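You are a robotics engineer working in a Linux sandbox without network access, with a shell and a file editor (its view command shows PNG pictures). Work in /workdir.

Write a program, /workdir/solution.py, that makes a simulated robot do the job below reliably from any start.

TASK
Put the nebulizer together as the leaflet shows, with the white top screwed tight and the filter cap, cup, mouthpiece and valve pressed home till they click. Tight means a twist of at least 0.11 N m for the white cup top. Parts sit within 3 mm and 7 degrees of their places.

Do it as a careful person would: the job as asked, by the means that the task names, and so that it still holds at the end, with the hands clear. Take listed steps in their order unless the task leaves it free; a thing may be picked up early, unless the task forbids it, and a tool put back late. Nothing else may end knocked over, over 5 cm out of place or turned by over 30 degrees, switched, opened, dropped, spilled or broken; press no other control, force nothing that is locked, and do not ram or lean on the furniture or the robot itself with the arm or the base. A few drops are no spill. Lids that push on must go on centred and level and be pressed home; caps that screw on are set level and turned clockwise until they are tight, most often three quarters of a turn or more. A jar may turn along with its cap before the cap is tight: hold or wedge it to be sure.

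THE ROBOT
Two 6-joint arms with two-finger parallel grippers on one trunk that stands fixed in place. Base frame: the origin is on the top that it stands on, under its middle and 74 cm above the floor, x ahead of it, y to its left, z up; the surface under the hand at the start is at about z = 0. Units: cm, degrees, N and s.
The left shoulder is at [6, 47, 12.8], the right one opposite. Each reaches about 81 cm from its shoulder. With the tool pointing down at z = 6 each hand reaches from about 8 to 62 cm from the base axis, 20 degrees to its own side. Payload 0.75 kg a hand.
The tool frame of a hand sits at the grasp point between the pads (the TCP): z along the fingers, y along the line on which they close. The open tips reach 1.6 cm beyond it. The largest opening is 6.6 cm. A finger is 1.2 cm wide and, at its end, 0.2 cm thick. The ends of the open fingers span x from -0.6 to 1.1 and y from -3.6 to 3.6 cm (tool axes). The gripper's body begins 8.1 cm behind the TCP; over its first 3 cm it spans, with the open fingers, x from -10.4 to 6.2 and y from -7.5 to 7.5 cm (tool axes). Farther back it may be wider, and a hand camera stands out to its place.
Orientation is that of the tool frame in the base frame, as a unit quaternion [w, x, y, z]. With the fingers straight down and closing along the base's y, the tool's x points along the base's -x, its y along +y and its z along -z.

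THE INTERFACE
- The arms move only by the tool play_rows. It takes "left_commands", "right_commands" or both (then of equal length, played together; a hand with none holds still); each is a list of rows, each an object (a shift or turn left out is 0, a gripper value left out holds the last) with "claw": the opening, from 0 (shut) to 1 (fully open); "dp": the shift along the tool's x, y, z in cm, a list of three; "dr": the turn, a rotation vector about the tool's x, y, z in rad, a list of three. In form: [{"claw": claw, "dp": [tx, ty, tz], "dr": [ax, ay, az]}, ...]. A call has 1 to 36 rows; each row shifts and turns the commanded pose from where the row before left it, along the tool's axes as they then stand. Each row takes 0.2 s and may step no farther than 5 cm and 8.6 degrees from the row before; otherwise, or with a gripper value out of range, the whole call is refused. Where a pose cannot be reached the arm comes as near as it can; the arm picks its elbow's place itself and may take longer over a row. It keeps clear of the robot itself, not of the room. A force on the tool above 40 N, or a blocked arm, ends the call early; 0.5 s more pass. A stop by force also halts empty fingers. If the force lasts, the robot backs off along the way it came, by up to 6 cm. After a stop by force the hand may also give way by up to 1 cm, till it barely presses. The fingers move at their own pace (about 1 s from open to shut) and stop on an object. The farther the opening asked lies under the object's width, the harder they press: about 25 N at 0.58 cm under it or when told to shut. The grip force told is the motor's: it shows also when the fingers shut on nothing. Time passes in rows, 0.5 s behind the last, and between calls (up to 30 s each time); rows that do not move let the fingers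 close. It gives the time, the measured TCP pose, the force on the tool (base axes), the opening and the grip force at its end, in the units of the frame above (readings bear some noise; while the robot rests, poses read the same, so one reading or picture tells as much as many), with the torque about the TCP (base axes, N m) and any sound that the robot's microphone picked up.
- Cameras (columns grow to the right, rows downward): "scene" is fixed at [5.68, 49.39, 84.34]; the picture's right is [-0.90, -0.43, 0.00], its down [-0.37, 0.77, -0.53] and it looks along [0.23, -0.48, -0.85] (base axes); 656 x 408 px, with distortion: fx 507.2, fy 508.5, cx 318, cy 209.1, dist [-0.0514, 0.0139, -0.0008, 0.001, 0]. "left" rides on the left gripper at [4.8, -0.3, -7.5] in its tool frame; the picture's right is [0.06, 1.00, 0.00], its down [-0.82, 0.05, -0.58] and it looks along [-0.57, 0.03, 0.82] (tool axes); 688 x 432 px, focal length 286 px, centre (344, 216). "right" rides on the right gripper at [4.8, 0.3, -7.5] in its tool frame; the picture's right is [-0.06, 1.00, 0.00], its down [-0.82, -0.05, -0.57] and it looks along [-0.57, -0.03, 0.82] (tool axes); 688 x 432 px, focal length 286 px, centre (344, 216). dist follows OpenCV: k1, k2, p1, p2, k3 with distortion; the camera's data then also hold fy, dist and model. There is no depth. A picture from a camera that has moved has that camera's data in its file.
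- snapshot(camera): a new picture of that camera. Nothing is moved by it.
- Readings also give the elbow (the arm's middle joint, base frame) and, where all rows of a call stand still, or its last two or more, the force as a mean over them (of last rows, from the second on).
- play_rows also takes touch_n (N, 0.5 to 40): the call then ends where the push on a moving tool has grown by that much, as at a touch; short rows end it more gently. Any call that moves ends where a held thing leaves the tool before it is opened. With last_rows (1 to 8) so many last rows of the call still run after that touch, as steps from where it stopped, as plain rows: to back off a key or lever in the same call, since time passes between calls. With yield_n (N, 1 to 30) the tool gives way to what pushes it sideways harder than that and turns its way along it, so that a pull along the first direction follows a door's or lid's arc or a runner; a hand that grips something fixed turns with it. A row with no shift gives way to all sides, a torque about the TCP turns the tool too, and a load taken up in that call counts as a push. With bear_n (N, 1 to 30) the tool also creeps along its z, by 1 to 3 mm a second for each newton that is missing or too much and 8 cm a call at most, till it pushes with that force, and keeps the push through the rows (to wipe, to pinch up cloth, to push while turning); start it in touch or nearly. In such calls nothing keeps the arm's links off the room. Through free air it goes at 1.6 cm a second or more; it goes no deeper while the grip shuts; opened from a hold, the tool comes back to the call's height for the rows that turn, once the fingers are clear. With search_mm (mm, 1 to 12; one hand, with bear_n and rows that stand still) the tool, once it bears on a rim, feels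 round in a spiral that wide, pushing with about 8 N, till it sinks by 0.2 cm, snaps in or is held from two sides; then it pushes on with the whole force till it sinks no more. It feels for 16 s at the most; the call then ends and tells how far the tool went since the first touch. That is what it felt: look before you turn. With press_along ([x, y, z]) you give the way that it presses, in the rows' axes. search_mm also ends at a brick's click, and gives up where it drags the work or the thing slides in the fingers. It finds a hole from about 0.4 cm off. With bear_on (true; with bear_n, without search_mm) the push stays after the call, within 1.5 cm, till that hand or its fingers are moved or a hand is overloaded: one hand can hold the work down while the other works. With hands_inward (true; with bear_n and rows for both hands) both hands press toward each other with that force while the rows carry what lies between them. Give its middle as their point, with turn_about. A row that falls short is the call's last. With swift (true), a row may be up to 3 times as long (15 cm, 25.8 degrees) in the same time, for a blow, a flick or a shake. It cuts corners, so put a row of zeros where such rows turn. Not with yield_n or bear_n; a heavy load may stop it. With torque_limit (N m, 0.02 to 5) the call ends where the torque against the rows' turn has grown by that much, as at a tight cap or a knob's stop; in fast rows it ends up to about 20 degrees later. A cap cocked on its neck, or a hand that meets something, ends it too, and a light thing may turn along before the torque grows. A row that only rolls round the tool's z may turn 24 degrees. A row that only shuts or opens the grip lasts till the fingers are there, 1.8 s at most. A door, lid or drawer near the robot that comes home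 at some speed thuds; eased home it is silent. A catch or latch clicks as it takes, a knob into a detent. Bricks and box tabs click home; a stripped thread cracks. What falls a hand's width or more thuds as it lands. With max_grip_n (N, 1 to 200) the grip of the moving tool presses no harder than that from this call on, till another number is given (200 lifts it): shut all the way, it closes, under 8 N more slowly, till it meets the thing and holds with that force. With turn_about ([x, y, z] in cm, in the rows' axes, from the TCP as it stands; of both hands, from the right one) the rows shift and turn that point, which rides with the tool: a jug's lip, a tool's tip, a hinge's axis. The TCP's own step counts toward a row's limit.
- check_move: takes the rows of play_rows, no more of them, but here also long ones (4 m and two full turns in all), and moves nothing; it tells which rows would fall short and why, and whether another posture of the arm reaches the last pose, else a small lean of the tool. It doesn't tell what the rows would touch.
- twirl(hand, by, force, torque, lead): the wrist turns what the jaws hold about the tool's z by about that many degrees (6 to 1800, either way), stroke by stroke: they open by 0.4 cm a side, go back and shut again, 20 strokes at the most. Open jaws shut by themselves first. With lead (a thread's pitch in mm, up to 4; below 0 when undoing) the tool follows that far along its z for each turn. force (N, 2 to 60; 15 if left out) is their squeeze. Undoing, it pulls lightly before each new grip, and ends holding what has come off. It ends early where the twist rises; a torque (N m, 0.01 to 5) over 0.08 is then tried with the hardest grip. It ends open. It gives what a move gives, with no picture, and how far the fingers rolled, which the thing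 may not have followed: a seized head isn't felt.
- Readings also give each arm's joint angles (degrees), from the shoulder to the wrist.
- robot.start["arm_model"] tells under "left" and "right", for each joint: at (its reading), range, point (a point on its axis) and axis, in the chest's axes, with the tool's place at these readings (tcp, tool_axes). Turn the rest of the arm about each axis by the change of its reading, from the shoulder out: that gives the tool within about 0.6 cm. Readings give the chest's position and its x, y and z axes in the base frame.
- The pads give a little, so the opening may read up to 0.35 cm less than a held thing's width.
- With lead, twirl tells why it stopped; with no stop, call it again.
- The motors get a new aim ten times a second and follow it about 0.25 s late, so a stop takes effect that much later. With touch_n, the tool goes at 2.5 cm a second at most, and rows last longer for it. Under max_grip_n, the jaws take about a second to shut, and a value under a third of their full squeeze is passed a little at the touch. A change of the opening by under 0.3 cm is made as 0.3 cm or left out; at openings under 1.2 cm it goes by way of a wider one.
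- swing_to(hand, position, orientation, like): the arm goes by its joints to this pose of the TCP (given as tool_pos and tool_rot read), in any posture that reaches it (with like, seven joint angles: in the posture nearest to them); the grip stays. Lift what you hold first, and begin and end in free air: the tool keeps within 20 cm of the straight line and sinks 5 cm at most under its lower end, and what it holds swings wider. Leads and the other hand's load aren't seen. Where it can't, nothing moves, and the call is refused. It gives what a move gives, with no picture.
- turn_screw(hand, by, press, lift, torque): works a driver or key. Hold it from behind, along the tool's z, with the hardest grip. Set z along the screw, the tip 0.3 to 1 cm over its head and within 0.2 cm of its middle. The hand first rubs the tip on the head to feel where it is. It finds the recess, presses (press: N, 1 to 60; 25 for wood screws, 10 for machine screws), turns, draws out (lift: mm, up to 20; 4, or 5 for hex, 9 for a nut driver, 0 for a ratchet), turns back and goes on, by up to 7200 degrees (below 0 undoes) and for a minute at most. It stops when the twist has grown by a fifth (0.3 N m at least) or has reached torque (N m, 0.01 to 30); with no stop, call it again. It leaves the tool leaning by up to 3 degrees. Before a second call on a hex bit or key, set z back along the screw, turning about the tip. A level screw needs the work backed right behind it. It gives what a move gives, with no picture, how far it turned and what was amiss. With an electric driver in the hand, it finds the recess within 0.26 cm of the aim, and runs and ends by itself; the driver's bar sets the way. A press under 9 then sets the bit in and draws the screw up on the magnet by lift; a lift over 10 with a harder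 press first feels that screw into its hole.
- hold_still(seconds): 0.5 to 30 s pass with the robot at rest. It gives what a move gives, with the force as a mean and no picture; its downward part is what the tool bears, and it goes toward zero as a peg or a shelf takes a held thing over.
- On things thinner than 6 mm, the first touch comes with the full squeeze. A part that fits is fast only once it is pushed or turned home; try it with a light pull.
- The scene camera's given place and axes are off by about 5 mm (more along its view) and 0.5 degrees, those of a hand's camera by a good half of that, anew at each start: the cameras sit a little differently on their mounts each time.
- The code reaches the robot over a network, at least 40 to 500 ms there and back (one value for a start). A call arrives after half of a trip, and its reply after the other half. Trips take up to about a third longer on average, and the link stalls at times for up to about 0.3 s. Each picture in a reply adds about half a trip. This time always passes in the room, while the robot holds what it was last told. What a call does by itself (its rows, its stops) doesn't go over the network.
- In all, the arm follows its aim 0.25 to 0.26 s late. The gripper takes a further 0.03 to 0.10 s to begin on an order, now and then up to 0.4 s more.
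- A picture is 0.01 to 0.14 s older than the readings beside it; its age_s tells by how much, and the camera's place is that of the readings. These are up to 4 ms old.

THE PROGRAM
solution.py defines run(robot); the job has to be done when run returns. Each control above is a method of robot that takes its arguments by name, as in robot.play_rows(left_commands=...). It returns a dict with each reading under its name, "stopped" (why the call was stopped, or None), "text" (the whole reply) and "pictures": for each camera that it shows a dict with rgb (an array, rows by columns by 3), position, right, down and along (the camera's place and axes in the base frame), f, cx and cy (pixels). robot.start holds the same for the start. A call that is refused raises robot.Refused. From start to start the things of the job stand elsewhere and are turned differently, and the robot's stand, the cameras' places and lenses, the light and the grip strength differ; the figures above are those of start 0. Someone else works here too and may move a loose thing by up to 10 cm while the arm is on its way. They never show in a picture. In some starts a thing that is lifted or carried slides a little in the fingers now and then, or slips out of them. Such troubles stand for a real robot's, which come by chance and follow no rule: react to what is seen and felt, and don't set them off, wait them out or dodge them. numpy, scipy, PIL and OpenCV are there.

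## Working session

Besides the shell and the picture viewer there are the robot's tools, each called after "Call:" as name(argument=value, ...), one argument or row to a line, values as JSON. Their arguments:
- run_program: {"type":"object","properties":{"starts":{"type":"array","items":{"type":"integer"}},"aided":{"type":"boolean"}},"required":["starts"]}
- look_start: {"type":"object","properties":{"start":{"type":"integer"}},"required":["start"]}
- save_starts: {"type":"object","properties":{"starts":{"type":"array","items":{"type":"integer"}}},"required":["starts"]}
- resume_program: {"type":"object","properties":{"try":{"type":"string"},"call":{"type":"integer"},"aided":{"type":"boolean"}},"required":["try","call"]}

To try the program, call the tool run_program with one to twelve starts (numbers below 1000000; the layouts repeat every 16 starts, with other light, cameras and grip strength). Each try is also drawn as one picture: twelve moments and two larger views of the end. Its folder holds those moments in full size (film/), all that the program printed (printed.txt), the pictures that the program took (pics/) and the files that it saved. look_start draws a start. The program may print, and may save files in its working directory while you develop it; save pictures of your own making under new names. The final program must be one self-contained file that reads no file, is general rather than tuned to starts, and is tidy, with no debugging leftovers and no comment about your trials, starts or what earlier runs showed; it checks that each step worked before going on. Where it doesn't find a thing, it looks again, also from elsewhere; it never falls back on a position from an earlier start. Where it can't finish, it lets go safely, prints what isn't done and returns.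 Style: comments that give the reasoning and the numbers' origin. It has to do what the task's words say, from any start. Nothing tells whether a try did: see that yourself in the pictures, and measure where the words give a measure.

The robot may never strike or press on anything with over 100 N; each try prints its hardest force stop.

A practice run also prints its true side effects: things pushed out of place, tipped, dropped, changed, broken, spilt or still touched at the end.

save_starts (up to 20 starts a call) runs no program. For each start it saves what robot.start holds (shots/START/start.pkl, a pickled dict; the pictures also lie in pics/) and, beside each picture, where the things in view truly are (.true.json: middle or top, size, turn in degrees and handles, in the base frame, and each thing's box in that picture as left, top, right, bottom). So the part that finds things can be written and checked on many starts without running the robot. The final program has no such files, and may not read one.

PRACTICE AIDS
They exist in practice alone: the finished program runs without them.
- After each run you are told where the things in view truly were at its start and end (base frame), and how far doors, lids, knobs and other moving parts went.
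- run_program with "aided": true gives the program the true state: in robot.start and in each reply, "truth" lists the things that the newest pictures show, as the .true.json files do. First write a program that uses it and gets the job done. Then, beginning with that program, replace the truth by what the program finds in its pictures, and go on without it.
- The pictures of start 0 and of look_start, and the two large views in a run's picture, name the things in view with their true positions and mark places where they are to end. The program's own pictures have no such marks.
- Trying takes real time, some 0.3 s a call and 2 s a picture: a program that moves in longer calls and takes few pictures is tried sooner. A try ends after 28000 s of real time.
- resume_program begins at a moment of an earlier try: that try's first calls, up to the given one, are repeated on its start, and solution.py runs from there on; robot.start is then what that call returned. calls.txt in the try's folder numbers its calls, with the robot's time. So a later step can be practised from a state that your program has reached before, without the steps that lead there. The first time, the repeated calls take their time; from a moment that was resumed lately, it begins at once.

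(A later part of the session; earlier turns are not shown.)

```bash
cd /workdir && cat src/30_models.py src/35_parts.py
```

```text
# All sizes below were measured by laying these models on close pictures of the things.

# The finger on the tool's +y side, with its pad at y = 0: its outline as the hand's
# camera sees it, from the root of the pad over the tip to the back of the knuckle.
FINGER_OUTLINE = np.array([
    (-3.85, 1.01, -9.0), (-0.18, 0.03, 1.6), (0.79, 0.03, 1.6), (0.79, 0.16, 1.6),
    (1.57, 1.7, -2.0), (1.75, 2.0, -3.2), (1.75, 9.0, -3.2), (1.75, 9.0, -9.0)])
DECK = 7.81        # the compressor's top
TRAY_FLOOR = 0.38


def fingers_shape(width):
    shape = Shape()
    for side in (1, -1):
        root, far, near, outer, back = (FINGER_OUTLINE[:5] + (0, width / 2, 0)) * (1, side, 1)
        shape.line(far, (far + root) / 2, (0, -side, 0), DARK)
        shape.line(far, near, UP, DARK, spacing=0.08)
        shape.line(outer, back, (1, 0, 0), DARK)
    return shape


def compressor_shape():
    shape = Shape()
    # The white housing on its blue base.
    shape.shoulder(DECK - 1.06, (7.42, 5.42), 1.06, BRIGHT, 0.29)
    shape.rim(0.65, 0.5, BLUE, "crease", core=(7.97, 5.98), spacing=0.47)
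    shape.box((-7.42, -5.42, 0), (7.42, 5.42, DECK))
    shape.box((-8.38, -6.38, 0.75), (8.38, 6.38, DECK - 1.06))
    # The cup's square socket, bevelled inside, with the air outlet in its middle.
    x, outer, inner, top = 3.5, 1.845, 1.45, 9.08
    square = partial(shape.rim, radius=0, at=(x, 0), spacing=0.17)
    square(top, look=DARK, side="far", core=(outer, outer))
    square(top, look=BRIGHT, side="crease", core=(outer, outer))
    square(DECK, look=DARK, side="near", core=(outer, outer))
    square(top - 0.2, look=DARK, side="far", core=(inner, inner), hole=True)
    square(DECK, look=DARK, side="near", core=(inner, inner), hole=True)
    shape.rim(DECK, 0.37, DARK, at=(x, 0), spacing=0.1)
    for side in (-1, 1):
        for face, height in ((inner, top - 0.2), (inner + 0.15, top)):
            low, high = sorted((side * face, side * outer))
            shape.box((x + low, -outer, DECK), (x + high, outer, height))
            shape.box((x - outer, low, DECK), (x + outer, high, height))
    # The filter's round socket, bevelled too.
    at, outer, inner, top = (-4.5, 0), 1.29, 0.96, 8.68
    shape.rim(top, outer, DARK, "far", at)
    shape.rim(top, outer, BRIGHT, "crease", at)
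    shape.rim(DECK, outer, DARK, "near", at)
    shape.rim(top - 0.2, inner, DARK, "far", at, hole=True)
    shape.rim(DECK, inner, DARK, "near", at, hole=True)
    shape.tube(DECK, top - 0.2, inner, outer, at)
    shape.tube(DECK, top, inner + 0.12, outer, at)
    # The upright strokes of the word FILTER.
    for stroke in (-6.3, -5.61, -5.23, -4.44, -3.9, -3.2):
        for side in (-1, 1):
            edge = stroke + 0.075 * side
            shape.line((edge, -3.35, DECK), (edge, -2.65, DECK), (side, 0, 0), DARK)
    return shape


def tray_shape():
    shape = Shape()
    shape.rim(1.02, 1.25, GRAY, "far", core=(7.235, 7.235), spacing=0.3)
    shape.rim(0.37, 1.25, GRAY, "near", core=(7.19, 7.19), spacing=0.3)
    for low, high in ((-8.4, -8.1), (8.1, 8.4)):
        shape.box((low, -8.1, 0), (high, 8.1, 1.02))
        shape.box((-8.1, low, 0), (8.1, high, 1.02))
    return shape


def peg_shape():
    shape = Shape()
    shape.tube(0, 1.6, SOLID, 1.05)
    return shape


def leaflet_shape():
    """Its origin lies under its lower edge; the sheet leans back by 30 degrees."""
    shape = Shape()
    shape.line((-21, 0, 0.45), (21, 0, 0.45), -UP, WHITE, 0.6)
    for side in (-1, 1):
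        shape.line((side * 21, 0, 0.45), (side * 21, 14.9, 26.4), (side, 0, 0), WHITE, 0.6)
    for z in range(2, 27, 3):
        shape.box((-20.8, 0.575 * z - 1, 0), (20.8, 19.2, z))
    return shape


def filter_shape():
    shape = Shape()
    shape.rim(2.0, 0.905, BRIGHT, spacing=0.1)
    shape.rim(0, 0.905, EITHER, "crease")
    shape.flanks(0, 2.0, 0.905, EITHER)
    shape.tube(0, 2.0, SOLID, 0.905)
    return shape


def squeezed_filter_shape(width, across):
    """Between the fingers the felt is oval, and it lies in the hand's shadow."""
    shape = Shape()
    oval = loop(0.9, (0, 0), 0.1)[0]
    oval -= max(1 - width / 1.8, 0) * np.outer(oval @ across, across)
    shape.stub(oval + UP, oval + 2 * UP, EITHER, 4)
    shape.stub(oval + UP, oval, EITHER, 4)
    shape.tube(0, 2.0, SOLID, 0.6)
    return shape


def cap_shape():
    shape = Shape()
    shape.rim(2.3, 1.645, BLUE, "far")
    shape.rim(2.3, 1.645, EITHER, "crease")
    shape.rim(0.04, 1.645, BLUE, "near")
    shape.flanks(0.04, 2.3, 1.645, BLUE)
    shape.tube(0.04, 2.3, SOLID, 1.645)
    return shape


def cup_shape():
    shape = Shape()
    shape.rim(5.77, 2.08, BRIGHT, "far")
    shape.rim(5.77, 1.89, BRIGHT, hole=True)
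    shape.rim(1.94, 2.09, EITHER, "crease")
    shape.flanks(1.94, 4.77, 2.09, EITHER)
    shape.tube(1.94, 5.77, 1.89, 2.09)
    shape.tube(1.94, 2.14, SOLID, 2.09)
    shape.box((-1.28, -1.28, 0), (1.28, 1.28, 1.94))
    return shape


def foot_shape():
    """The bevels of the cup's square foot, which shine through its clear plastic."""
    shape = Shape()
    shape.rim(0.03, 0, BRIGHT, "near", core=(1.36, 1.36), spacing=0.08)
    for corner in lattice((-1.33, 1.33), (-1.33, 1.33), [0]):
        shape.line(corner, corner + 1.8 * UP, np.cross(UP, corner), BRIGHT, 0.08)
    shape.box((-1.21, -1.21, 0), (1.21, 1.21, 2))
    shape.tube(1.85, 5.8, SOLID, 2.25)
    return shape


def baffle_shape():
    shape = Shape()
    shape.rim(0.05, 1.19, GREEN, "near")
    shape.rim(0.25, 1.19, GREEN, "far")
    shape.rim(4.9, 0.57, GREEN, spacing=0.1)
    shape.flanks(3.0, 4.9, 0.57, GREEN)
    shape.tube(0.05, 0.25, SOLID, 1.19)
    shape.tube(0, 3.0, SOLID, 0.7)
    shape.tube(0, 4.9, SOLID, 0.57)
    return shape


def top_shape():
    shape = Shape()
    shape.rim(1.4, 2.5, EITHER)
    shape.rim(0, 2.5, EITHER, "crease")
    shape.rim(3.4, 0.858, BRIGHT, hole=True, spacing=0.1)
    shape.tube(0, 1.4, SOLID, 2.5)
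    shape.tube(0, 3.4, 0.858, 1.05)
    return shape


def spout_shape(look=EITHER):
    shape = Shape()
    circle = loop(1, (0, 0), 0.15)[0][:, [0, 2, 1]]
    shape.stub(circle * (0.93, 0, 0.59) + (0, -1.2, 2.92),
               circle * (1.17, 0, 0.69) + (0, -4.22, 2.92), look, 16)
    shape.box((-0.85, -4.0, 2.72), (0.85, -1.2, 3.12))
    shape.box((-0.45, -4.0, 2.42), (0.45, -1.2, 3.42))
    return shape


def mouthpiece_shape():
    """Its tube alone; the spout is joined to it."""
    shape = Shape()
    shape.rim(4.5, 1.42, EITHER)
    shape.rim(4.5, 1.215, BRIGHT, hole=True)
    shape.rim(0, 1.42, EITHER, "crease")
    shape.flanks(0, 4.5, 1.42, EITHER)
    shape.tube(0, 4.5, 1.215, 1.42)
    return shape


def valve_shape():
    shape = Shape()
    shape.rim(1.7, 1.494, ORANGE, "far")
    shape.rim(0.72, 1.494, ORANGE, "near")
    shape.flanks(0.72, 1.7, 1.494, ORANGE)
    shape.rim(1.85, 0.82, BLUE)   # a white disc
    shape.tube(0.72, 1.7, SOLID, 1.494)
    return shape


def fallen_shape(name):
    """A part's outline from any side. The edges above are those that light from
    overhead draws on a standing part, and are of no use once it has toppled."""
    look, drums = {   # each drum: its two heights and its radius
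        "filter": (PALE, [(0, 2.0, 0.9)]),
        "cap": (BLUE, [(0.04, 2.35, 1.645)]),
        "cup": (PALE, [(1.95, 5.77, 2.12)]),
        "baffle": (GREEN, [(0.03, 0.27, 1.19), (0.27, 3.0, 0.68), (3.0, 4.9, 0.57)]),
        "top": (PALE, [(0, 1.4, 2.5), (1.4, 3.4, 1.1)]),
        "mouthpiece": (PALE, [(0, 4.5, 1.42)]),
        "valve": (ORANGE, [(0, 0.72, 1.15), (0.72, 1.7, 1.49)]),
    }[name]
    shape = spout_shape(look) if name == "mouthpiece" else Shape()
    for low, high, radius in drums:
        shape.prism(loop(radius, (0, 0), 0.15)[0], low, high, look)
        shape.tube(low, high, SOLID, radius)
    if name == "cup":
        shape.prism(loop(0.2, (1.2, 1.2), 0.15)[0], 0, 1.4, look)
        shape.box((-1.3, -1.3, 0), (1.3, 1.3, 1.95))
    if name == "cap":   # its hollow tells it from one that stands the right way up
        shape.rim(0.04, 1.33, BRIGHT, hole=True)
    return shape


# seat: the part's final place on the compressor.   proud: how far above it the part
# rests before it is pressed or screwed home.   entry: how far it sinks to come to rest.
# period: the turn after which it fits again (0: it is round).
# pinch, width, grip: the height and width at which it is held, and how hard (N).
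# enough: the share of its edges that a picture must confirm.
Part = namedtuple("Part", "shape seat proud entry height period pinch width grip enough")

PARTS = {   # in the leaflet's order
    "filter": Part(filter_shape(), (-4.5, 0, 7.8), 0, 0.9, 2.0, 0, 1.3, 1.8, 6, 0.7),
    "cap": Part(cap_shape(), (-4.5, 0, 7.8), 0.1, 1.9, 2.45, 0, 0.9, 3.3, 25, 0.7),
    "cup": Part(cup_shape(), (3.5, 0, 7.8), 0.1, 1.2, 5.8, 90, 4.0, 4.2, 25, 0.55),
    "baffle": Part(baffle_shape(), (3.5, 0, 9.8), 0, 3.8, 5.0, 0, 3.9, 1.2, 20, 0.6),
    "top": Part(top_shape(), (3.5, 0, 12.5), 0.6, 1.8, 3.4, 0, 0.6, 5.0, 20, 0.7),
    "mouthpiece": Part(mouthpiece_shape().joined(spout_shape()),
                       (3.5, 0, 13.95), 0.45, 1.5, 4.5, 360, 2.8, 2.85, 25, 0.6),
    "valve": Part(valve_shape(), (3.5, 0, 17.75), 0.4, 0.3, 1.85, 0, 0.9, 3.0, 25, 0.7),
}

# The parts that click: the opening at which the fingertips press on them, and how
# deep the tapered tips then stand in an open rim.
CLICKING = {"cap": (1.3, 0), "cup": (2.8, 0.7), "mouthpiece": (2.25, 0), "valve": (1.3, 0)}

# How a dropped part can come to lie: the tilt of its axis, and its turn about that axis.
FALLS = {
    "filter": [(90, 0)],
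    "cap": [(90, 0), (180, 0)],
    "cup": [(77, 0), (90, 45)],
    "baffle": [(97, 0)],
    "top": [(90, 0), (125, 0)],
    "mouthpiece": [(90, 85), (90, -85), (35, 0), (155, 0)],
    "valve": [(55, 0), (90, 0), (180, 0)],
}

FURNITURE = {"compressor": compressor_shape(), "leaflet": leaflet_shape(),
             "left tray": tray_shape(), "right tray": tray_shape()}
```

```bash
cd /workdir && cat src/40_vision.py
```

```text
# --------------------------------------------------------------------------
# Seeing: models are laid on the edges in a picture.
# --------------------------------------------------------------------------

class Body:
    """A shape at a pose."""

    def __init__(self, shape, pose):
        self.shape, self.pose = shape, pose

    def hull(self):
        return carry(self.pose, self.shape.hull())

    def distance(self, points):
        return self.shape.distance(carry(inverse(self.pose), points))

    def resting(self, level):
        """Its pose, raised or lowered till its lowest point is at that level."""
        return shift(0, 0, level - self.hull()[:, 2].min()) @ self.pose


def sample(image, pixels):
    """Bilinear values of an image at an array (n, m, 2) of columns and rows."""
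    return cv2.remap(image, pixels.astype(np.float32), None, cv2.INTER_LINEAR,
                     borderMode=cv2.BORDER_CONSTANT)


class View:
    """A hand camera's picture, and the pose that the camera is thought to have."""

    FAINT = 2.5   # grey levels per pixel; the grain stays below this after smoothing
    GLARE = 0.35  # px by which blur and overexposure may move an edge

    def __init__(self, picture, pose):
        self.rgb = picture["rgb"]
        self.focal, self.centre = picture["f"], np.array([picture["cx"], picture["cy"]]) - 0.5
        self.pose = pose
        self.held = []     # what the hand holds in front of the camera
        self.shares = {}   # for each thing in sight, the share of its edges that is confirmed
        red, green, blue = cv2.split(cv2.GaussianBlur(self.rgb.astype(np.float32), (0, 0), 0.8))
        # The fourth channel is a ratio, so that shadows on the table make no edge in it.
        # In the fifth, even the shaded side of white plastic stands out from the wood.
        self.channels = np.dstack([(red + green + blue) / 3, blue - red, green - (red + blue) / 2,
                                   100 * np.log((blue + 8) / (red + 8)), blue])
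        self.free = np.zeros(self.rgb.shape[:2], np.float32)
        self.free[3:-3, 3:-3] = 1

    def project(self, points):
        local = carry(inverse(self.pose), points)
        depth = np.maximum(local[..., 2:], 0.1)
        return self.centre + self.focal * local[..., :2] / depth

    def edges_of(self, body, others=()):
        """The body's edge points that should be in sight: places, pixels, outward
        directions in the picture, pixels moved outward per cm, and looks."""
        eye = self.pose[:3, 3]
        own_eye = carry(inverse(body.pose), eye)
        points, tangents, normals, seen, looks = body.shape.outline(own_eye)
        seen = seen & ~body.shape.hides(own_eye, points, -0.02)
        points = carry(body.pose, points)
        for other in others:
            if other is not body:
                back = inverse(other.pose)
                seen &= ~other.shape.hides(carry(back, eye), carry(back, points), 0.12)
        pixels = self.project(points)
        depth = (points - eye) @ self.pose[:3, 2]
        seen &= (depth > 1) & (sample(self.free, pixels[None])[0] > 0.99)
        self.index = np.flatnonzero(seen)  #DEV
        points, pixels, depth, looks = points[seen], pixels[seen], depth[seen], looks[seen]
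        # An edge moves in the picture only as it leaves its plane through the eye.
        plane = np.cross(points - eye, tangents[seen] @ body.pose[:3, :3].T)
        plane *= np.sign(np.sum(plane * (normals[seen] @ body.pose[:3, :3].T), 1))[:, None]
        outward = plane @ self.pose[:3, :2]
        length = np.linalg.norm(outward, axis=1, keepdims=True) + 1e-9
        return points, pixels, outward / length, plane / length * self.focal / depth[:, None], looks

    def match(self, pixels, outward, looks, reach):
        """How far outward (px) the picture has such an edge, and a weight (0: none)."""
        if not len(pixels):
            return np.zeros(0), np.zeros(0)
        offsets = np.arange(-reach - 1, reach + 1.01, 0.5)
        line = pixels[:, None] + outward[:, None] * offsets[:, None]
        rows = np.arange(len(pixels))
        values = sample(self.channels, line)[rows, :, looks[:, 0]]
        fall = values[:, :-2] - values[:, 2:]
        fall = np.where(looks[:, 1:] == 0, np.abs(fall), fall * looks[:, 1:])
        before, middle, after = fall[:, :-2], fall[:, 1:-1], fall[:, 2:]
        peak = (middle >= before) & (middle > after) & (middle > self.FAINT)
        peak &= sample(self.free, line)[:, 2:-2] > 0.99
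        offsets = offsets[2:-2]
        merit = peak * np.sqrt(np.abs(middle)) * np.exp(-0.7 * (offsets / reach) ** 2)
        best = merit.argmax(1)
        before, middle, after = before[rows, best], middle[rows, best], after[rows, best]
        fine = 0.25 * (after - before) / np.maximum(2 * middle - before - after, 1e-6)
        weight = peak[rows, best] * np.clip(middle / (3 * self.FAINT), 0, 1)
        return np.where(weight > 0, offsets[best] + fine, 0), weight

    def agreement(self, body, others=(), within=1.2):
        """The share of the body's edge points in sight that the picture confirms,
        and their number."""
        _, pixels, outward, _, looks = self.edges_of(body, others)
        distance, weight = self.match(pixels, outward, looks, 2)
        found = int(np.sum((weight > 0) & (np.abs(distance) < within)))
        return found / max(len(pixels), 1), found

    def hide_fingers(self, tool, width):
        """Takes the fingers, with a margin, out of what counts as seen."""
        covered = np.zeros(self.free.shape, np.uint8)
        for side in (1, -1):
            corners = (FINGER_OUTLINE + (0, width / 2, 0)) * (1, side, 1)
            pixels = self.project(carry(tool, corners))
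            cv2.fillPoly(covered, [np.round(pixels).astype(np.int32)], 1)
        self.free[cv2.dilate(covered, np.ones((7, 7), np.uint8)) > 0] = 0

    def fit(self, body, doubt, others=()):
        """Moves the body till its edges lie on the picture's.

        `doubt` is the covariance of its present pose, as a step. Each round looks for
        edges within a shrinking reach and takes a robust least-squares step. A seventh
        unknown takes up the glare by which bright areas spread into dark ones.
        Returns the information (inverse covariance) that the edges gave."""
        root = np.diag(np.full(7, self.GLARE))
        root[:6, :6] = np.linalg.cholesky(doubt + 1e-10 * np.eye(6))
        first, moved = body.pose, np.zeros(7)
        reach, last_rounds = None, 2
        while last_rounds:
            points, pixels, outward, gain, looks = self.edges_of(body, others)
            if len(points) < 8:
                return np.zeros((6, 6))
            lever = points - body.pose[:3, 3]
            slopes = np.c_[gain, np.radians(np.cross(lever, gain)), looks[:, 1]]
            rows = slopes @ root
            reach = (min(2.5 * np.median(np.linalg.norm(rows, axis=1)) + 2, 14)
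                     if reach is None else max(0.68 * reach, 2))
            last_rounds -= reach == 2
            distances, weights = self.match(pixels, outward, looks, reach)
            distances = distances - rows[:, 6] * moved[6]
            step = np.zeros(7)
            for scale in np.geomspace(reach, max(reach / 5, 0.45), 6):
                # Neighbours along an edge err alike, so each counts for little.
                trust = 0.4 * weights / (1 + ((distances - rows @ step) / scale) ** 2)
                step = np.linalg.solve((rows.T * trust) @ rows + np.eye(7),
                                       (rows.T * trust) @ distances - moved)
            moved += step
            body.pose = nudged(first, root[:6] @ moved)
        full = (slopes.T * trust) @ slopes
        return full[:6, :6] - np.outer(full[6, :6], full[6, :6]) / (full[6, 6] + self.GLARE ** -2)

    def contrasts(self, body, weights, others=()):
        """For each edge point, a weighted sum of the light just inside, on and just
        outside it, squashed to -1..1 so that no single strong edge prevails."""
        _, pixels, across, _, _ = self.edges_of(body, others)
        if not len(pixels):
            return np.zeros(1)
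        light = sample(self.channels, pixels[:, None] + across[:, None] * [[-1.7], [0], [1.7]])
        return np.tanh(light[..., 0] @ weights / 8)

    def likely_poses(self, shape, stances, middle, half, grid, blur, others=()):
        """The eight poses at which the shape's edges meet the picture's best, out of
        `stances` shifted over a level grid (cm) that reaches `half` round `middle`."""
        soft = cv2.GaussianBlur(self.channels, (0, 0), blur)
        cells = 14   # a tile of so many grid cells is seen from nearly one direction
        tiles = int(np.ceil(2 * half / (cells * grid)))
        ticks = (np.arange(cells) - (cells - 1) / 2) * grid
        offsets = lattice(ticks, ticks, [0])
        ticks = (np.arange(tiles) - (tiles - 1) / 2) * cells * grid
        scored = []
        for tile in lattice(ticks, ticks, [0]) + middle:
            for stance in stances:
                body = Body(shape, shift(*tile) @ stance)
                points, _, outward, _, looks = self.edges_of(body, others)
                if len(points) < 25:
                    continue
                some = np.linspace(0, len(points) - 1, min(len(points), 130)).astype(int)
                pixels = self.project(points[some, None] + offsets)
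                across = outward[some, None] * blur
                fall = sample(soft, pixels - across) - sample(soft, pixels + across)
                fall, sign = fall[np.arange(len(some)), :, looks[some, 0]], looks[some, 1:]
                fall = np.where(sign == 0, np.abs(fall) - self.FAINT, fall * sign)
                score = np.mean(np.tanh(fall / 12) * sample(self.free, pixels), axis=0)
                scored.append((score.max() * len(points) ** 0.5,
                               shift(*offsets[score.argmax()]) @ body.pose))
        return [pose for _, pose in sorted(scored, key=lambda entry: -entry[0])[:8]]
```

```bash
cd /workdir && cat src/50_arm.py src/60_world.py
```

```text
# --------------------------------------------------------------------------
# The arms.
# --------------------------------------------------------------------------

PINCH = np.array([0.25, 0.0, 1.5])   # where the fingertips hold a thing, in the tool's frame
WIDEST = 6.6
# Points on the gripper's body and the wrist, from the robot's description.
PALM = np.r_[lattice(np.linspace(-10.4, 6.2, 8), np.linspace(-7.5, 7.5, 7), (-8.1, -11.5)),
             lattice((-4, 0, 4), (-4, 0, 4), (-15, -19, -23))]


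class Trouble(Exception):
    """A step did not go as it should."""


class OutOfReach(Trouble):
    """No hand can get there; nothing has moved."""


class Hopeless(Trouble):
    """Trying again would not help."""


def camera_pose(picture):
    pose = shift(*picture["position"])
    axes = np.transpose([picture["right"], picture["down"], picture["along"]])
    pose[:3, :3] = Rotation.from_matrix(axes).as_matrix()
    return pose


class Load(Body):
    """A part in the fingers, in the tool's frame. It was taken from `source`,
    and is to go on its seat turned by `yaw`."""

    def __init__(self, name, shape, pose, source, yaw):
        super().__init__(shape, pose)
        self.name, self.source, self.yaw = name, source, yaw
        self.settled = pose   # where it lay after it last slid
        self.refusals = 0


class Arm:
    """One arm. Poses given to it and taken from it are true ones: `errors`, which
    the World keeps up to date from the pictures, tell how they differ from readings."""

    # Standard deviations of the errors, from the robot's description: six joint
    # offsets, the sag of six joints under the hand's weight, the shoulder's place,
    # the camera's step on its mount, and a step of the tool that these leave over.
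    ERRORS = np.r_[0.7, 0.8, 0.8, 2.5, 2.5, 2.5, 0.01, 0.6, 0.8, 0.5, 0.8, 0.01, 0.6, 0.3, 0.15,
                   0.3, 0.3, 0.3, 0.3, 0.3, 0.3, 0.025, 0.025, 0.025, 0.08, 0.08, 0.1]
    MOUNT, REST = slice(15, 21), slice(21, 27)
    # Degrees by which friction keeps each joint behind its command.
    FRICTION = np.array([0.1, 0.8, 0.35, 0.15, 0.25, 0.2])
    STIFFNESS = np.array([43, 265, 227, 10, 45, 10])   # N m per rad

    def __init__(self, robot, side):
        self.robot, self.side = robot, side
        model = robot.start["arm_model"][side]
        joints = [0, 1, 3, 4, 5, 6]   # the third of the seven listed is rigid
        points = np.array(model["point"])[joints] + robot.start["chest position"]
        tool = shift(*np.add(model["tcp"], robot.start["chest position"]))
        tool[:3, :3] = Rotation.from_matrix(np.transpose(model["tool_axes"])).as_matrix()
        self.limits = np.array(model["range"])[joints] + (4, -4)
        self.mirror = np.sign(model["axis"][0][2])
        self.shoulder = points[1]
        links = np.diff([points[1], points[2], points[4], tool[:3, 3]], axis=0)
        self.upper, self.fore, self.hand = np.linalg.norm(links, axis=1)
        self.crank = np.degrees(np.arccos(links[0, 2] / self.upper)) * np.sign(
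            links[0, :2] @ links[1, :2]) - model["at"][1]
        self.mount = inverse(tool) @ camera_pose(robot.start["pictures"][side])
        self.errors = np.zeros(len(self.ERRORS))
        self.load = None
        self.fence = None        # a thing too tall to pass over
        self.clicked = False     # whether the part in work was heard to click home
        self.read(robot.start)
        self.aim = self.joints   # the joints' command
        self.lag = np.zeros(6)   # by how much it leads them against friction

    def chain(self, joints):
        """The tool's pose by the readings, and each joint's axis and a point on it."""
        swung = shift(*self.shoulder) @ turn("z", self.mirror * joints[0])
        elbow = swung @ turn("y", joints[1] + self.crank) @ shift(0, 0, self.upper)
        wrist = (elbow @ turn("y", joints[2] - self.crank - 90) @ shift(self.fore, 0, 0)
                 @ turn("x", self.mirror * joints[3]))
        tool = (wrist @ turn("y", joints[4] + 90) @ turn("z", self.mirror * joints[5])
                @ shift(0, 0, self.hand))
        axes = np.array([self.mirror * UP, swung[:3, 1], swung[:3, 1], self.mirror * wrist[:3, 0],
                         wrist[:3, 1], self.mirror * tool[:3, 2]])
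        return tool, axes, np.array([swung, swung, elbow, wrist, wrist, wrist])[:, :3, 3]

    def unchain(self, tool):
        """The joints that read as this tool pose; the elbow is straight if it is too far."""
        wrist = tool[:3, 3] - self.hand * tool[:3, 2] - self.shoulder
        span = min(np.linalg.norm(wrist), self.upper + self.fore - 1e-6)
        lean = np.degrees(np.arctan2(np.hypot(wrist[0], wrist[1]), wrist[2]))
        at_shoulder, at_wrist = (
            np.degrees(np.arccos(np.clip((near ** 2 + span ** 2 - far ** 2) / (2 * near * span), -1, 1)))
            for near, far in ((self.upper, self.fore), (self.fore, self.upper)))
        second = lean - at_shoulder - self.crank
        forearm = turn("z", heading(wrist)) @ turn("y", lean + at_wrist - 90)
        local = forearm[:3, :3].T @ tool[:3, :3]
        return np.array([
            self.mirror * heading(wrist), second, lean + at_wrist - second,
            self.mirror * heading((-local[2, 2], local[1, 2])),
            np.degrees(np.arccos(np.clip(local[0, 2], -1, 1))),
            self.mirror * heading((-local[0, 0], local[0, 1]))])

    def true_tool(self, joints, errors):
        tool, axes, points = self.chain(joints)
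        # The hand's weight acts some 12 cm behind the TCP; 50 cm is a usual lever.
        load = -np.cross(axes, carry(tool, (0, 0, -12)) - points)[:, 2] / 50
        tool = self.chain(joints + errors[:6] + errors[6:12] * load)[0]
        return nudged(shift(*errors[12:15]) @ tool, errors[self.REST])

    def true_camera(self, errors):
        return self.true_tool(self.joints, errors) @ nudged(self.mount, errors[self.MOUNT])

    @property
    def tool(self):
        return self.true_tool(self.joints, self.errors)

    def joints_for(self, tool):
        """The joint readings at which the tool truly has this pose."""
        read = tool
        for _ in range(3):
            read = nudged(read, step_between(self.true_tool(self.unchain(read), self.errors), tool))
        return self.unchain(read)

    def can_hold(self, joints, bend=14):
        """Whether the joints are in range, with the elbow and the wrist bent enough
        to move the tool in any direction."""
        return bool(np.all((joints > self.limits[:, 0]) & (joints < self.limits[:, 1]))
                    and min(joints[2] - self.crank, joints[4]) > bend)

    def read(self, reply):
        w, x, y, z = reply[self.side + "_tool_rot"]
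        tool = shift(*reply[self.side + "_tool_pos"])
        tool[:3, :3] = Rotation.from_quat([x, y, z, w]).as_matrix()
        self.joints = self.unchain(tool)
        self.width = reply[self.side + "_width"]
        self.reply = reply

    def play(self, rows, **options):
        try:
            self.read(self.robot.play_rows(**{self.side + "_commands": rows}, **options))
        except self.robot.Refused as refusal:
            raise Trouble(f"the robot refused a move ({refusal})") from refusal
        sounds = self.reply.get("heard") or ""
        self.clicked = (self.clicked or "snap" in sounds) and "pop" not in sounds
        return self.reply["stopped"]

    def send(self, aims, rest=1):
        """Moves the command through these joint angles. Returns why it stopped, if it did."""
        rows = []
        for aim in aims:
            step = step_between(np.eye(4), inverse(self.chain(self.aim)[0]) @ self.chain(aim)[0])
            count = step_count(step, 4.5, 8)   # a row may step 5 cm and 8.6 degrees
            poses = [nudged(np.eye(4), step * k / count) for k in range(count + 1)]
            for here, there in zip(poses, poses[1:]):
                row = step_between(np.eye(4), inverse(here) @ there)
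                rows.append({"dp": row[:3].tolist(), "dr": np.radians(row[3:]).tolist()})
            self.aim = aim
        rows += [{}] * rest
        for first in range(0, len(rows), 36):
            stopped = self.play(rows[first:first + 36])
            if stopped:   # the robot then takes the measured pose as its command
                self.aim, self.lag = self.joints, np.zeros(6)
                break
        if self.load and (self.width < 0.5 * PARTS[self.load.name].width
                          or "left the tool" in (stopped or "")):
            name, self.load = self.load.name, None
            raise Trouble(f"the {name} slipped out of the fingers")
        return stopped

    def follow(self, path, free=True):
        """Takes the joints along a path. The command leads each joint by its friction.
        In free air, where the joints came to rest tells where the command stands,
        which the robot does not report."""
        if free:
            self.aim = self.aim + 0.6 * (self.joints + self.lag - self.aim)
        aims, before = [], self.joints
        for joints in path:
            self.lag = np.clip(self.lag + 6 * (joints - before), -self.FRICTION, self.FRICTION)
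            aims.append(joints + self.lag)
            before = joints
        if self.send(aims):
            raise Trouble(f"the {self.side} hand met something")

    def line(self, first, last, pace):
        """Joints along the straight line between two poses, `pace` cm apart at most."""
        step = step_between(first, last)
        count = step_count(step, pace, 5)
        path = [self.joints_for(nudged(first, step * k / count)) for k in range(1, count + 1)]
        if not self.can_hold(path[-1], bend=3):
            raise OutOfReach(f"the {self.side} arm cannot reach far enough")
        return path

    def move(self, pose, pace=1.0, free=True):
        self.follow(self.line(self.tool, pose, pace), free)

    def line_up(self, pose):
        """Friction leaves each move off by up to a millimetre or two, by chance. So the
        move is repeated till the tool has come to rest within 0.6 mm sideways."""
        for _ in range(3):
            if np.hypot(*step_between(pose, self.tool)[:2]) > 0.06:
                self.move(pose)

    def rise(self, height):
        self.move(self.raised(self.tool, self.tool[2, 3] + height), pace=0.8, free=False)

    def raised(self, pose, height=0.0):
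        """The pose at that height or above, drawn in as far as the arm's length
        and the fence ask."""
        pose = shift(0, 0, max(height - pose[2, 3], 0)) @ pose
        inward = shift(*unit((self.shoulder - pose[:3, 3]) * (1, 1, 0)))
        for _ in range(20):
            fenced = self.fence and self.fence.distance(carry(pose, PALM)) < 0.8
            if self.joints_for(pose)[2] - self.crank > 10 and not fenced:
                break
            pose = inward @ pose
        return pose

    def travel(self, pose, height):
        """Rises, swings over joint by joint, which keeps each in its range, and sinks."""
        first, last = self.raised(self.tool, height), self.raised(pose, height)
        start, end = self.joints_for(first), self.joints_for(last)
        stations = [self.tool, first]
        for joints in np.linspace(start, end, int(np.abs(end - start).max() / 15) + 2)[1:]:
            stations.append(self.raised(self.true_tool(joints, self.errors), height))
        stations.append(pose)
        self.follow([joints for here, there in zip(stations, stations[1:])
                     for joints in self.line(here, there, 2.2)])

    def bear_down(self, most, deepest):
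        """Presses down harder and harder, till a click is heard, the force is `most` N
        or the fingertips have sunk by `deepest` cm, and eases off again.

        A command that merely lay lower would bend the soft wrist aside. So each joint
        is wound up by its share of a downward force, and of a level force that undoes
        most of the fingertips' drift. The winding also tells the force more steadily
        than the motors do, though friction takes up to 12 N of it."""
        start = carry(self.tool, PINCH)
        for _ in range(most // 3 + 8):
            tool, axes, points = self.chain(self.joints + self.errors[:6])
            levers = np.cross(axes, carry(tool, PINCH) - points)
            winding = levers / 100 / self.STIFFNESS[:, None]   # rad per N
            give = levers.T @ winding                          # cm per N
            wound = np.radians(self.aim - self.joints - self.lag)
            force = -np.linalg.solve(give, wound @ levers)[2]
            *drift, rise = carry(self.tool, PINCH) - start
            log('   push', carry(self.tool, PINCH) - start, round(force, 1), self.reply.get(self.side + '_mean force'), self.width)  #DEV
            if (self.clicked or force > most or -rise > deepest
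                    or self.reply[self.side + "_force"][2] > 36):   # the robot stops at 40 N
                break
            back = np.linalg.solve(give[:2, :2], drift) * -0.8
            down = 3.5 * max(1 - np.dot(drift, drift) / 0.25 ** 2, 0)
            more = np.degrees(winding @ np.r_[back, -down])
            if self.send([self.aim + more / 2, self.aim + more], rest=2):
                break
        self.relax()

    def relax(self):
        """Brings the command back to where the joints are."""
        self.lag = np.zeros(6)
        self.send(np.linspace(self.aim, self.joints, 4)[1:])

    def jaws(self, width, **options):
        self.play([{"claw": float(np.clip(width / WIDEST, 0, 1))}, {}], **options)


# --------------------------------------------------------------------------
# What is known: one Kalman filter over the arms' errors and the things' poses.
# --------------------------------------------------------------------------

def spread(*deviations):
    return np.diag(np.square(deviations))


# One way in which a thing may show: a shape, its poses on a level floor, the grid (cm) and
# blur (px) with which it is sought, and how far a pose so found may be from the true one.
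Guise = namedtuple("Guise", "shape stances grid blur deviations")


class World:
    def __init__(self, robot, arms, names):
        self.robot, self.arms = robot, arms
        self.things = {}
        self.slots, size = {}, 0   # where each arm's and each thing's unknowns lie
        for key in [*arms, *names]:
            length = len(Arm.ERRORS) if key in arms else 6
            self.slots[key] = np.arange(size, size + length)
            size += length
        self.doubt = np.zeros((size, size))
        for arm in arms:
            self.renew(self.slots[arm], Arm.ERRORS)

    def renew(self, slots, deviations):
        """Makes these unknowns independent of all that was seen so far."""
        self.doubt[slots, :] = 0
        self.doubt[:, slots] = 0
        self.doubt[slots, slots] = np.square(deviations)

    def put(self, name, body, deviations):
        self.things[name] = body
        self.renew(self.slots[name], deviations)

    def put_on(self, name, base, body, deviations):
        """Puts a thing on another, whose doubt it then shares."""
        self.put(name, body, deviations)
        link = np.eye(len(self.doubt))
        link[np.ix_(self.slots[name], self.slots[base])] = self.lever(base, name)
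        self.doubt = link @ self.doubt @ link.T

    def loosen(self, names, deviations):
        """Allows for these things having been moved as one."""
        link = np.zeros((len(self.doubt), 6))
        for name in names:
            link[self.slots[name]] = self.lever(names[0], name)
        self.doubt += link @ spread(*deviations) @ link.T

    def lever(self, first, second):
        return lever_of((self.things[second].pose - self.things[first].pose)[:3, 3])

    def clearance(self, points, skip=()):
        return min((thing.distance(points) for name, thing in self.things.items()
                    if name not in skip), default=99.0)

    def view(self, arm):
        picture = self.robot.snapshot(camera=arm.side)["pictures"][arm.side]
        arm.joints = arm.unchain(camera_pose(picture) @ inverse(arm.mount))
        arm.errors[Arm.REST] = 0
        self.renew(self.slots[arm][Arm.REST], Arm.ERRORS[Arm.REST])
        view = View(picture, arm.true_camera(arm.errors))
        view.hide_fingers(arm.tool, arm.width)
        if arm.load:
            view.held.append(Body(arm.load.shape, arm.tool @ arm.load.pose))
        return view

    def update(self, slopes, doubt, step, information):
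        """Takes in a fit that moved a pose by `step` under the prior `doubt`;
        `slopes` tells how that pose depends on the unknowns."""
        cross = self.doubt @ slopes.T
        change = cross @ np.linalg.solve(doubt, step)
        self.doubt -= cross @ np.linalg.solve(np.eye(6) + information @ doubt, information) @ cross.T
        self.doubt = (self.doubt + self.doubt.T) / 2
        for arm in self.arms:
            arm.errors += change[self.slots[arm]]
        for name, thing in self.things.items():
            thing.pose = nudged(thing.pose, change[self.slots[name]])

    def find_mount(self, arm, picture):
        """Finds how the camera sits on the hand from the fingers in its picture."""
        view = View(picture, nudged(arm.mount, arm.errors[Arm.MOUNT]))
        # The fingers are nearly black; capping the brightness blanks other edges.
        light = view.channels[..., 0]
        np.minimum(light, 0.6 * np.percentile(light, 75), out=light)
        slopes = np.zeros((6, len(self.doubt)))
        slopes[:, self.slots[arm][Arm.MOUNT]] = -lever_of(-view.pose[:3, 3])
        doubt = slopes @ self.doubt @ slopes.T + spread(0.02, 0.02, 0.04, 0.15, 0.15, 0.15)
        shape, fits = fingers_shape(arm.width), []
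        stances = [shift(0, 0, z) for z in (-0.6, -0.3, 0, 0.3, 0.6)]
        for start in view.likely_poses(shape, stances, (0, 0, 0), 1, 0.15, 4)[:3]:
            fingers = Body(shape, start)
            information = view.fit(fingers, doubt)
            fits.append((view.agreement(fingers)[0], fingers.pose, information))
        share, pose, information = max(fits, key=lambda fit: fit[0])
        if share > 0.75:
            self.update(slopes, doubt, step_between(np.eye(4), pose), information)

    def prior(self, arm, view, name):
        """How the thing's apparent pose in the view depends on the unknowns, and its
        covariance. The models' own faults add to that, more so from far away."""
        camera = np.transpose([step_between(view.pose, arm.true_camera(arm.errors + 0.01 * one))
                               for one in np.eye(len(arm.errors))]) / 0.01
        away = self.things[name].pose[:3, 3] - view.pose[:3, 3]
        slopes = np.zeros((6, len(self.doubt)))
        slopes[:, self.slots[name]] = np.eye(6)
        slopes[:, self.slots[arm]] = -lever_of(away) @ camera
        faults = spread(0.015, 0.015, 0.03, 0.15, 0.15, 0.1) * max(away @ away / 15 ** 2, 1) ** 1.5
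        return slopes, slopes @ self.doubt @ slopes.T + faults

    def observe(self, arm, view, name, enough):
        """Fits the thing where it is expected. Returns the share of its edges that the
        picture confirms, or None if too little of it is in sight; a good fit is taken in."""
        thing = self.things[name]
        others = [*(body for body in self.things.values() if body is not thing), *view.held]
        if len(view.edges_of(thing, others)[0]) < 30:
            return None
        slopes, doubt = self.prior(arm, view, name)
        seen = Body(thing.shape, thing.pose)
        information = view.fit(seen, doubt, others)
        share = view.agreement(seen, others)[0]
        step = step_between(thing.pose, seen.pose)
        if step @ np.linalg.solve(doubt, step) > 40:   # far beyond chance for six unknowns
            return 0.0
        if share >= enough:
            self.update(slopes, doubt, step, information)
            view.pose = arm.true_camera(arm.errors)
        return share

    def check(self, arm, view, name, enough):
        """Like observe, but allows for a nudge if that makes for a clearly good fit."""
        share = self.observe(arm, view, name, enough)
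        if share is not None and share < enough:
            doubt = self.doubt.copy()
            self.loosen([name], (0.4, 0.4, 0.05, 0.3, 0.3, 3))
            again = self.observe(arm, view, name, enough + 0.2) or 0
            log('   nudged?', name, round(share, 2), round(again, 2))  #DEV
            if again >= enough + 0.2:
                return again
            self.doubt = doubt
        return share

    def search(self, arm, view, name, guises, floors, enough):
        """Looks for a thing that is not known yet, in each guise on each floor (a middle
        and a half width), and takes in the best fit. Returns whether there was one."""
        others, fits = [*self.things.values(), *view.held], []
        for guise, (middle, half) in product(guises, floors):
            for start in view.likely_poses(guise.shape, guise.stances, middle, half,
                                           guise.grid, guise.blur, others):
                seen = Body(guise.shape, start)
                self.put(name, seen, guise.deviations)
                view.fit(seen, self.prior(arm, view, name)[1], others)
                share, found = view.agreement(seen, others)
                # A thing that is largely hidden could be mistaken for much else.
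                whole = seen.shape.outline(carry(inverse(seen.pose), view.pose[:3, 3]))[3].sum()
                if min(share, 1.6 * found / whole) >= enough:
                    # An edge that is not there says more than one that is.
                    fits.append((found - 1.5 * (found / share - found), guise, start))
        self.things.pop(name, None)
        if fits:
            _, guise, start = max(fits, key=lambda fit: fit[0])
            self.put(name, Body(guise.shape, start), guise.deviations)
            self.observe(arm, view, name, enough)
        log('   search', name, sorted((round(f[0]) for f in fits), reverse=True)[:4], fits and (start[:3, 3], round(tilt_of(start))))  #DEV
        return bool(fits)


def lever_of(away):
    """Turns a step about one point into the same motion about a point `away` from it."""
    matrix = np.eye(6)
    matrix[:3, 3:] = np.radians(np.cross(np.eye(3), away)).T
    return matrix
```

```bash
cd /workdir && cat src/70_plan.py
```

```text
# --------------------------------------------------------------------------
# Choosing how to hold the hand.
# --------------------------------------------------------------------------

# Points on one finger, with its pad at y = 0; they lie closest together at its tip.
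FINGER = np.concatenate([
    FINGER_OUTLINE[corner] + np.outer(np.linspace(0, 1, 9) ** 1.5, root - FINGER_OUTLINE[corner])
    for corner, root in ((1, (-3.5, 1.0, -8.1)), (2, (1.75, 0.3, -3.2)), (3, (2.5, 4.0, -8.1)))])


def hand_at(point, yaw, pitch):
    """The tool's pose with the fingertips at the point, the camera looking along `yaw`,
    and the fingers leaning that way from straight down by `pitch`."""
    return shift(*point) @ turn("z", yaw) @ turn("y", 180 - pitch) @ shift(*-PINCH)


def upright(pose):
    return shift(*pose[:3, 3]) @ turn("z", heading(pose[:, 0]))


def awkwardness(world, arm, tool, width, rise=0.0, skip=()):
    """A cost for holding the tool there and lifting it by `rise`; infinite if the arm
    can't, or if the hand would touch anything but `skip`."""
    high = shift(0, 0, rise) @ tool
    if np.linalg.norm(carry(high, (0, 0, -arm.hand)) - arm.shoulder) > arm.upper + arm.fore + 2:
        return np.inf
    palm = carry(tool, PALM)
    fingers = carry(tool, np.concatenate([(FINGER + (0, width / 2, 0)) * (1, side, 1)
                                          for side in (1, -1)]))
    # The robot's trunk stands on the origin, and each arm's foot under its shoulder.
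    room = min(world.clearance(palm, skip), palm[:, 2].min() - 0.5,
               np.hypot(*palm[:, :2].T).min() - 7,
               np.hypot(*(palm - arm.shoulder)[:, :2].T).min() - 11)
    gap = min(world.clearance(fingers, skip), fingers[:, 2].min() + 0.1)
    if room < 0.8 or gap < 0.2:
        return np.inf
    postures = np.array([arm.joints_for(tool), arm.joints_for(high)])
    if not all(arm.can_hold(joints) for joints in postures) or np.ptp(postures, axis=0).max() > 60:
        return np.inf
    elbow, wrist = postures[:, 2].min() - arm.crank, postures[:, 4].min()
    return (2 / room ** 2 + 0.3 / (gap + 0.3) ** 2 + (20 / elbow) ** 2 + (15 / wrist) ** 2
            + np.sum((postures[0, [3, 4, 5]] / (100, 150, 150)) ** 4))


def opening(name):
    """With this opening the fingers pass over the part with room to spare."""
    return min(PARTS[name].width + 1.6, WIDEST)


def best_grasp(world, name, source, places):
    """The cheapest way to take the part from `source` to one of `places`:
    cost, arm, the tool's pose in the part's frame, and the place, turned as need be."""
    part, width, options = PARTS[name], opening(name), [(np.inf, None, None, None)]
    yaws = np.arange(0, 360, 10)
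    if name == "mouthpiece":   # the spout has to pass between the fingers
        yaws = yaws[np.abs(wrapped(yaws - 90, 180)) <= 20]
    turns = yaws[None, :] - yaws[:, None]
    barred = np.where(turns % (part.period or 10), np.inf, 0)
    for pitch in (0, 10, -10, 20, -20, 28, 36, 44):
        leaning = (pitch / 22) ** 2
        if leaning > min(option[0] for option in options):
            break
        grasps = [hand_at((0, 0, part.pinch), yaw, pitch) for yaw in yaws]
        for arm in world.arms:
            taking = np.array([awkwardness(world, arm, source @ grasp, width, 3, [name])
                               for grasp in grasps])
            if taking.min() == np.inf:
                continue
            for place in places:
                giving = np.array([awkwardness(world, arm, place @ grasp, width, part.entry + 1, [name])
                                   for grasp in grasps])
                costs = leaning + taking[:, None] + giving + barred
                take, give = np.unravel_index(costs.argmin(), costs.shape)
                options.append((costs.min(), arm, grasps[take], place @ turn("z", turns[take, give])))
    return min(options, key=lambda option: option[0])


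def cheapest(options, purpose):
    cost, *choice = min(options, key=lambda option: option[0], default=[np.inf])
    if cost == np.inf:
        raise OutOfReach(f"no hand can get near enough {purpose}")
    return choice


def best_righting(world, name, spots):
    """How to take a fallen part and put it on one of the spots, as upright as can be:
    the arm, the tool's pose in the part's frame, and the part's new pose.

    The hand can lean by some 45 degrees to either side before it meets the table, which
    rights a part that lies on its side. One that is upside down takes two goes."""
    body, width, takes = world.things[name], opening(name), []
    # The mouthpiece is taken above its spout; all are taken a little below their axis.
    pinch = np.array([0, 0, 4.25 if name == "mouthpiece" else max(PARTS[name].pinch, 1.1)])
    point = carry(body.pose, pinch) - 0.15 * UP
    axis, pitches = body.pose[:3, 2], np.arange(-56, 49, 8)
    for arm, yaw, pitch in product(world.arms, heading(axis) + np.arange(0, 360, 30), pitches):
        tool = hand_at(point, yaw, pitch)
        if abs(tool[:3, 1] @ axis) < 0.15:   # the pads lie flat on its sides
            grasp = inverse(body.pose) @ tool
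            tilt, lean = min((tilt_of(hand_at(point, yaw, lean) @ inverse(grasp)), lean)
                             for lean in pitches[:-1])
            cost = awkwardness(world, arm, tool, width, 3) + (pitch ** 2 + lean ** 2) / 50 ** 2
            takes.append((cost + tilt / 4, arm, grasp, lean))
    takes = sorted((take for take in takes if take[0] < np.inf), key=lambda take: take[0])
    options = []
    for (cost, arm, grasp, lean), spot, yaw in product(takes[:4], spots, range(0, 360, 30)):
        put = Body(body.shape, hand_at(spot, yaw, lean) @ inverse(grasp))
        put.pose = put.resting(spot[2])
        room = world.clearance(put.hull(), [name])
        if room > 1:
            cost += 4 / room + awkwardness(world, arm, put.pose @ grasp, width, 3, [name])
            options.append((cost, arm, grasp, put.pose))
    return cheapest(options, f"to stand the {name} up")


def best_reach(world, point, width, swings, name):
    """The arm, yaw and pitch with which to work on a point from as steep as can be,
    leaving the hand room to swing about it by the given angles."""
    options = []
    for arm in world.arms:
        for yaw in heading(point - arm.shoulder) + np.arange(-90, 91, 15):
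            for pitch in (0, 5, 10, 15, 20, 26):
                cost = max(awkwardness(world, arm, hand_at(point, yaw + swing, pitch), width, 2, [name])
                           for swing in swings)
                options.append((cost + (pitch / 10) ** 2, arm, yaw, pitch))
    return cheapest(options, f"to fasten the {name}")


def best_viewpoint(world, point, distance, slant, aside):
    """The arm and the tool's pose for a look at the point, at least `slant` off the
    vertical, and about `aside` off the line from the shoulder."""
    options = []
    for arm in world.arms:
        outward = heading(point - arm.shoulder)
        for yaw in np.arange(-90, 91, 10):
            for pitch in (-10, 0, 12, 25, 38):
                # 17 degrees off the tool's axis lies the middle of what the fingers leave free.
                ray = turn("z", outward + yaw) @ turn("y", -max(slant, pitch + 17))
                pose = (hand_at(point + distance * ray[:3, 2], outward + yaw, pitch)
                        @ shift(*PINCH - arm.mount[:3, 3]))
                cost = awkwardness(world, arm, pose, WIDEST) + (pitch / 25) ** 2
                options.append((cost + ((yaw - aside) / 20) ** 2, arm, pose))
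    return cheapest(options, "to look")
```

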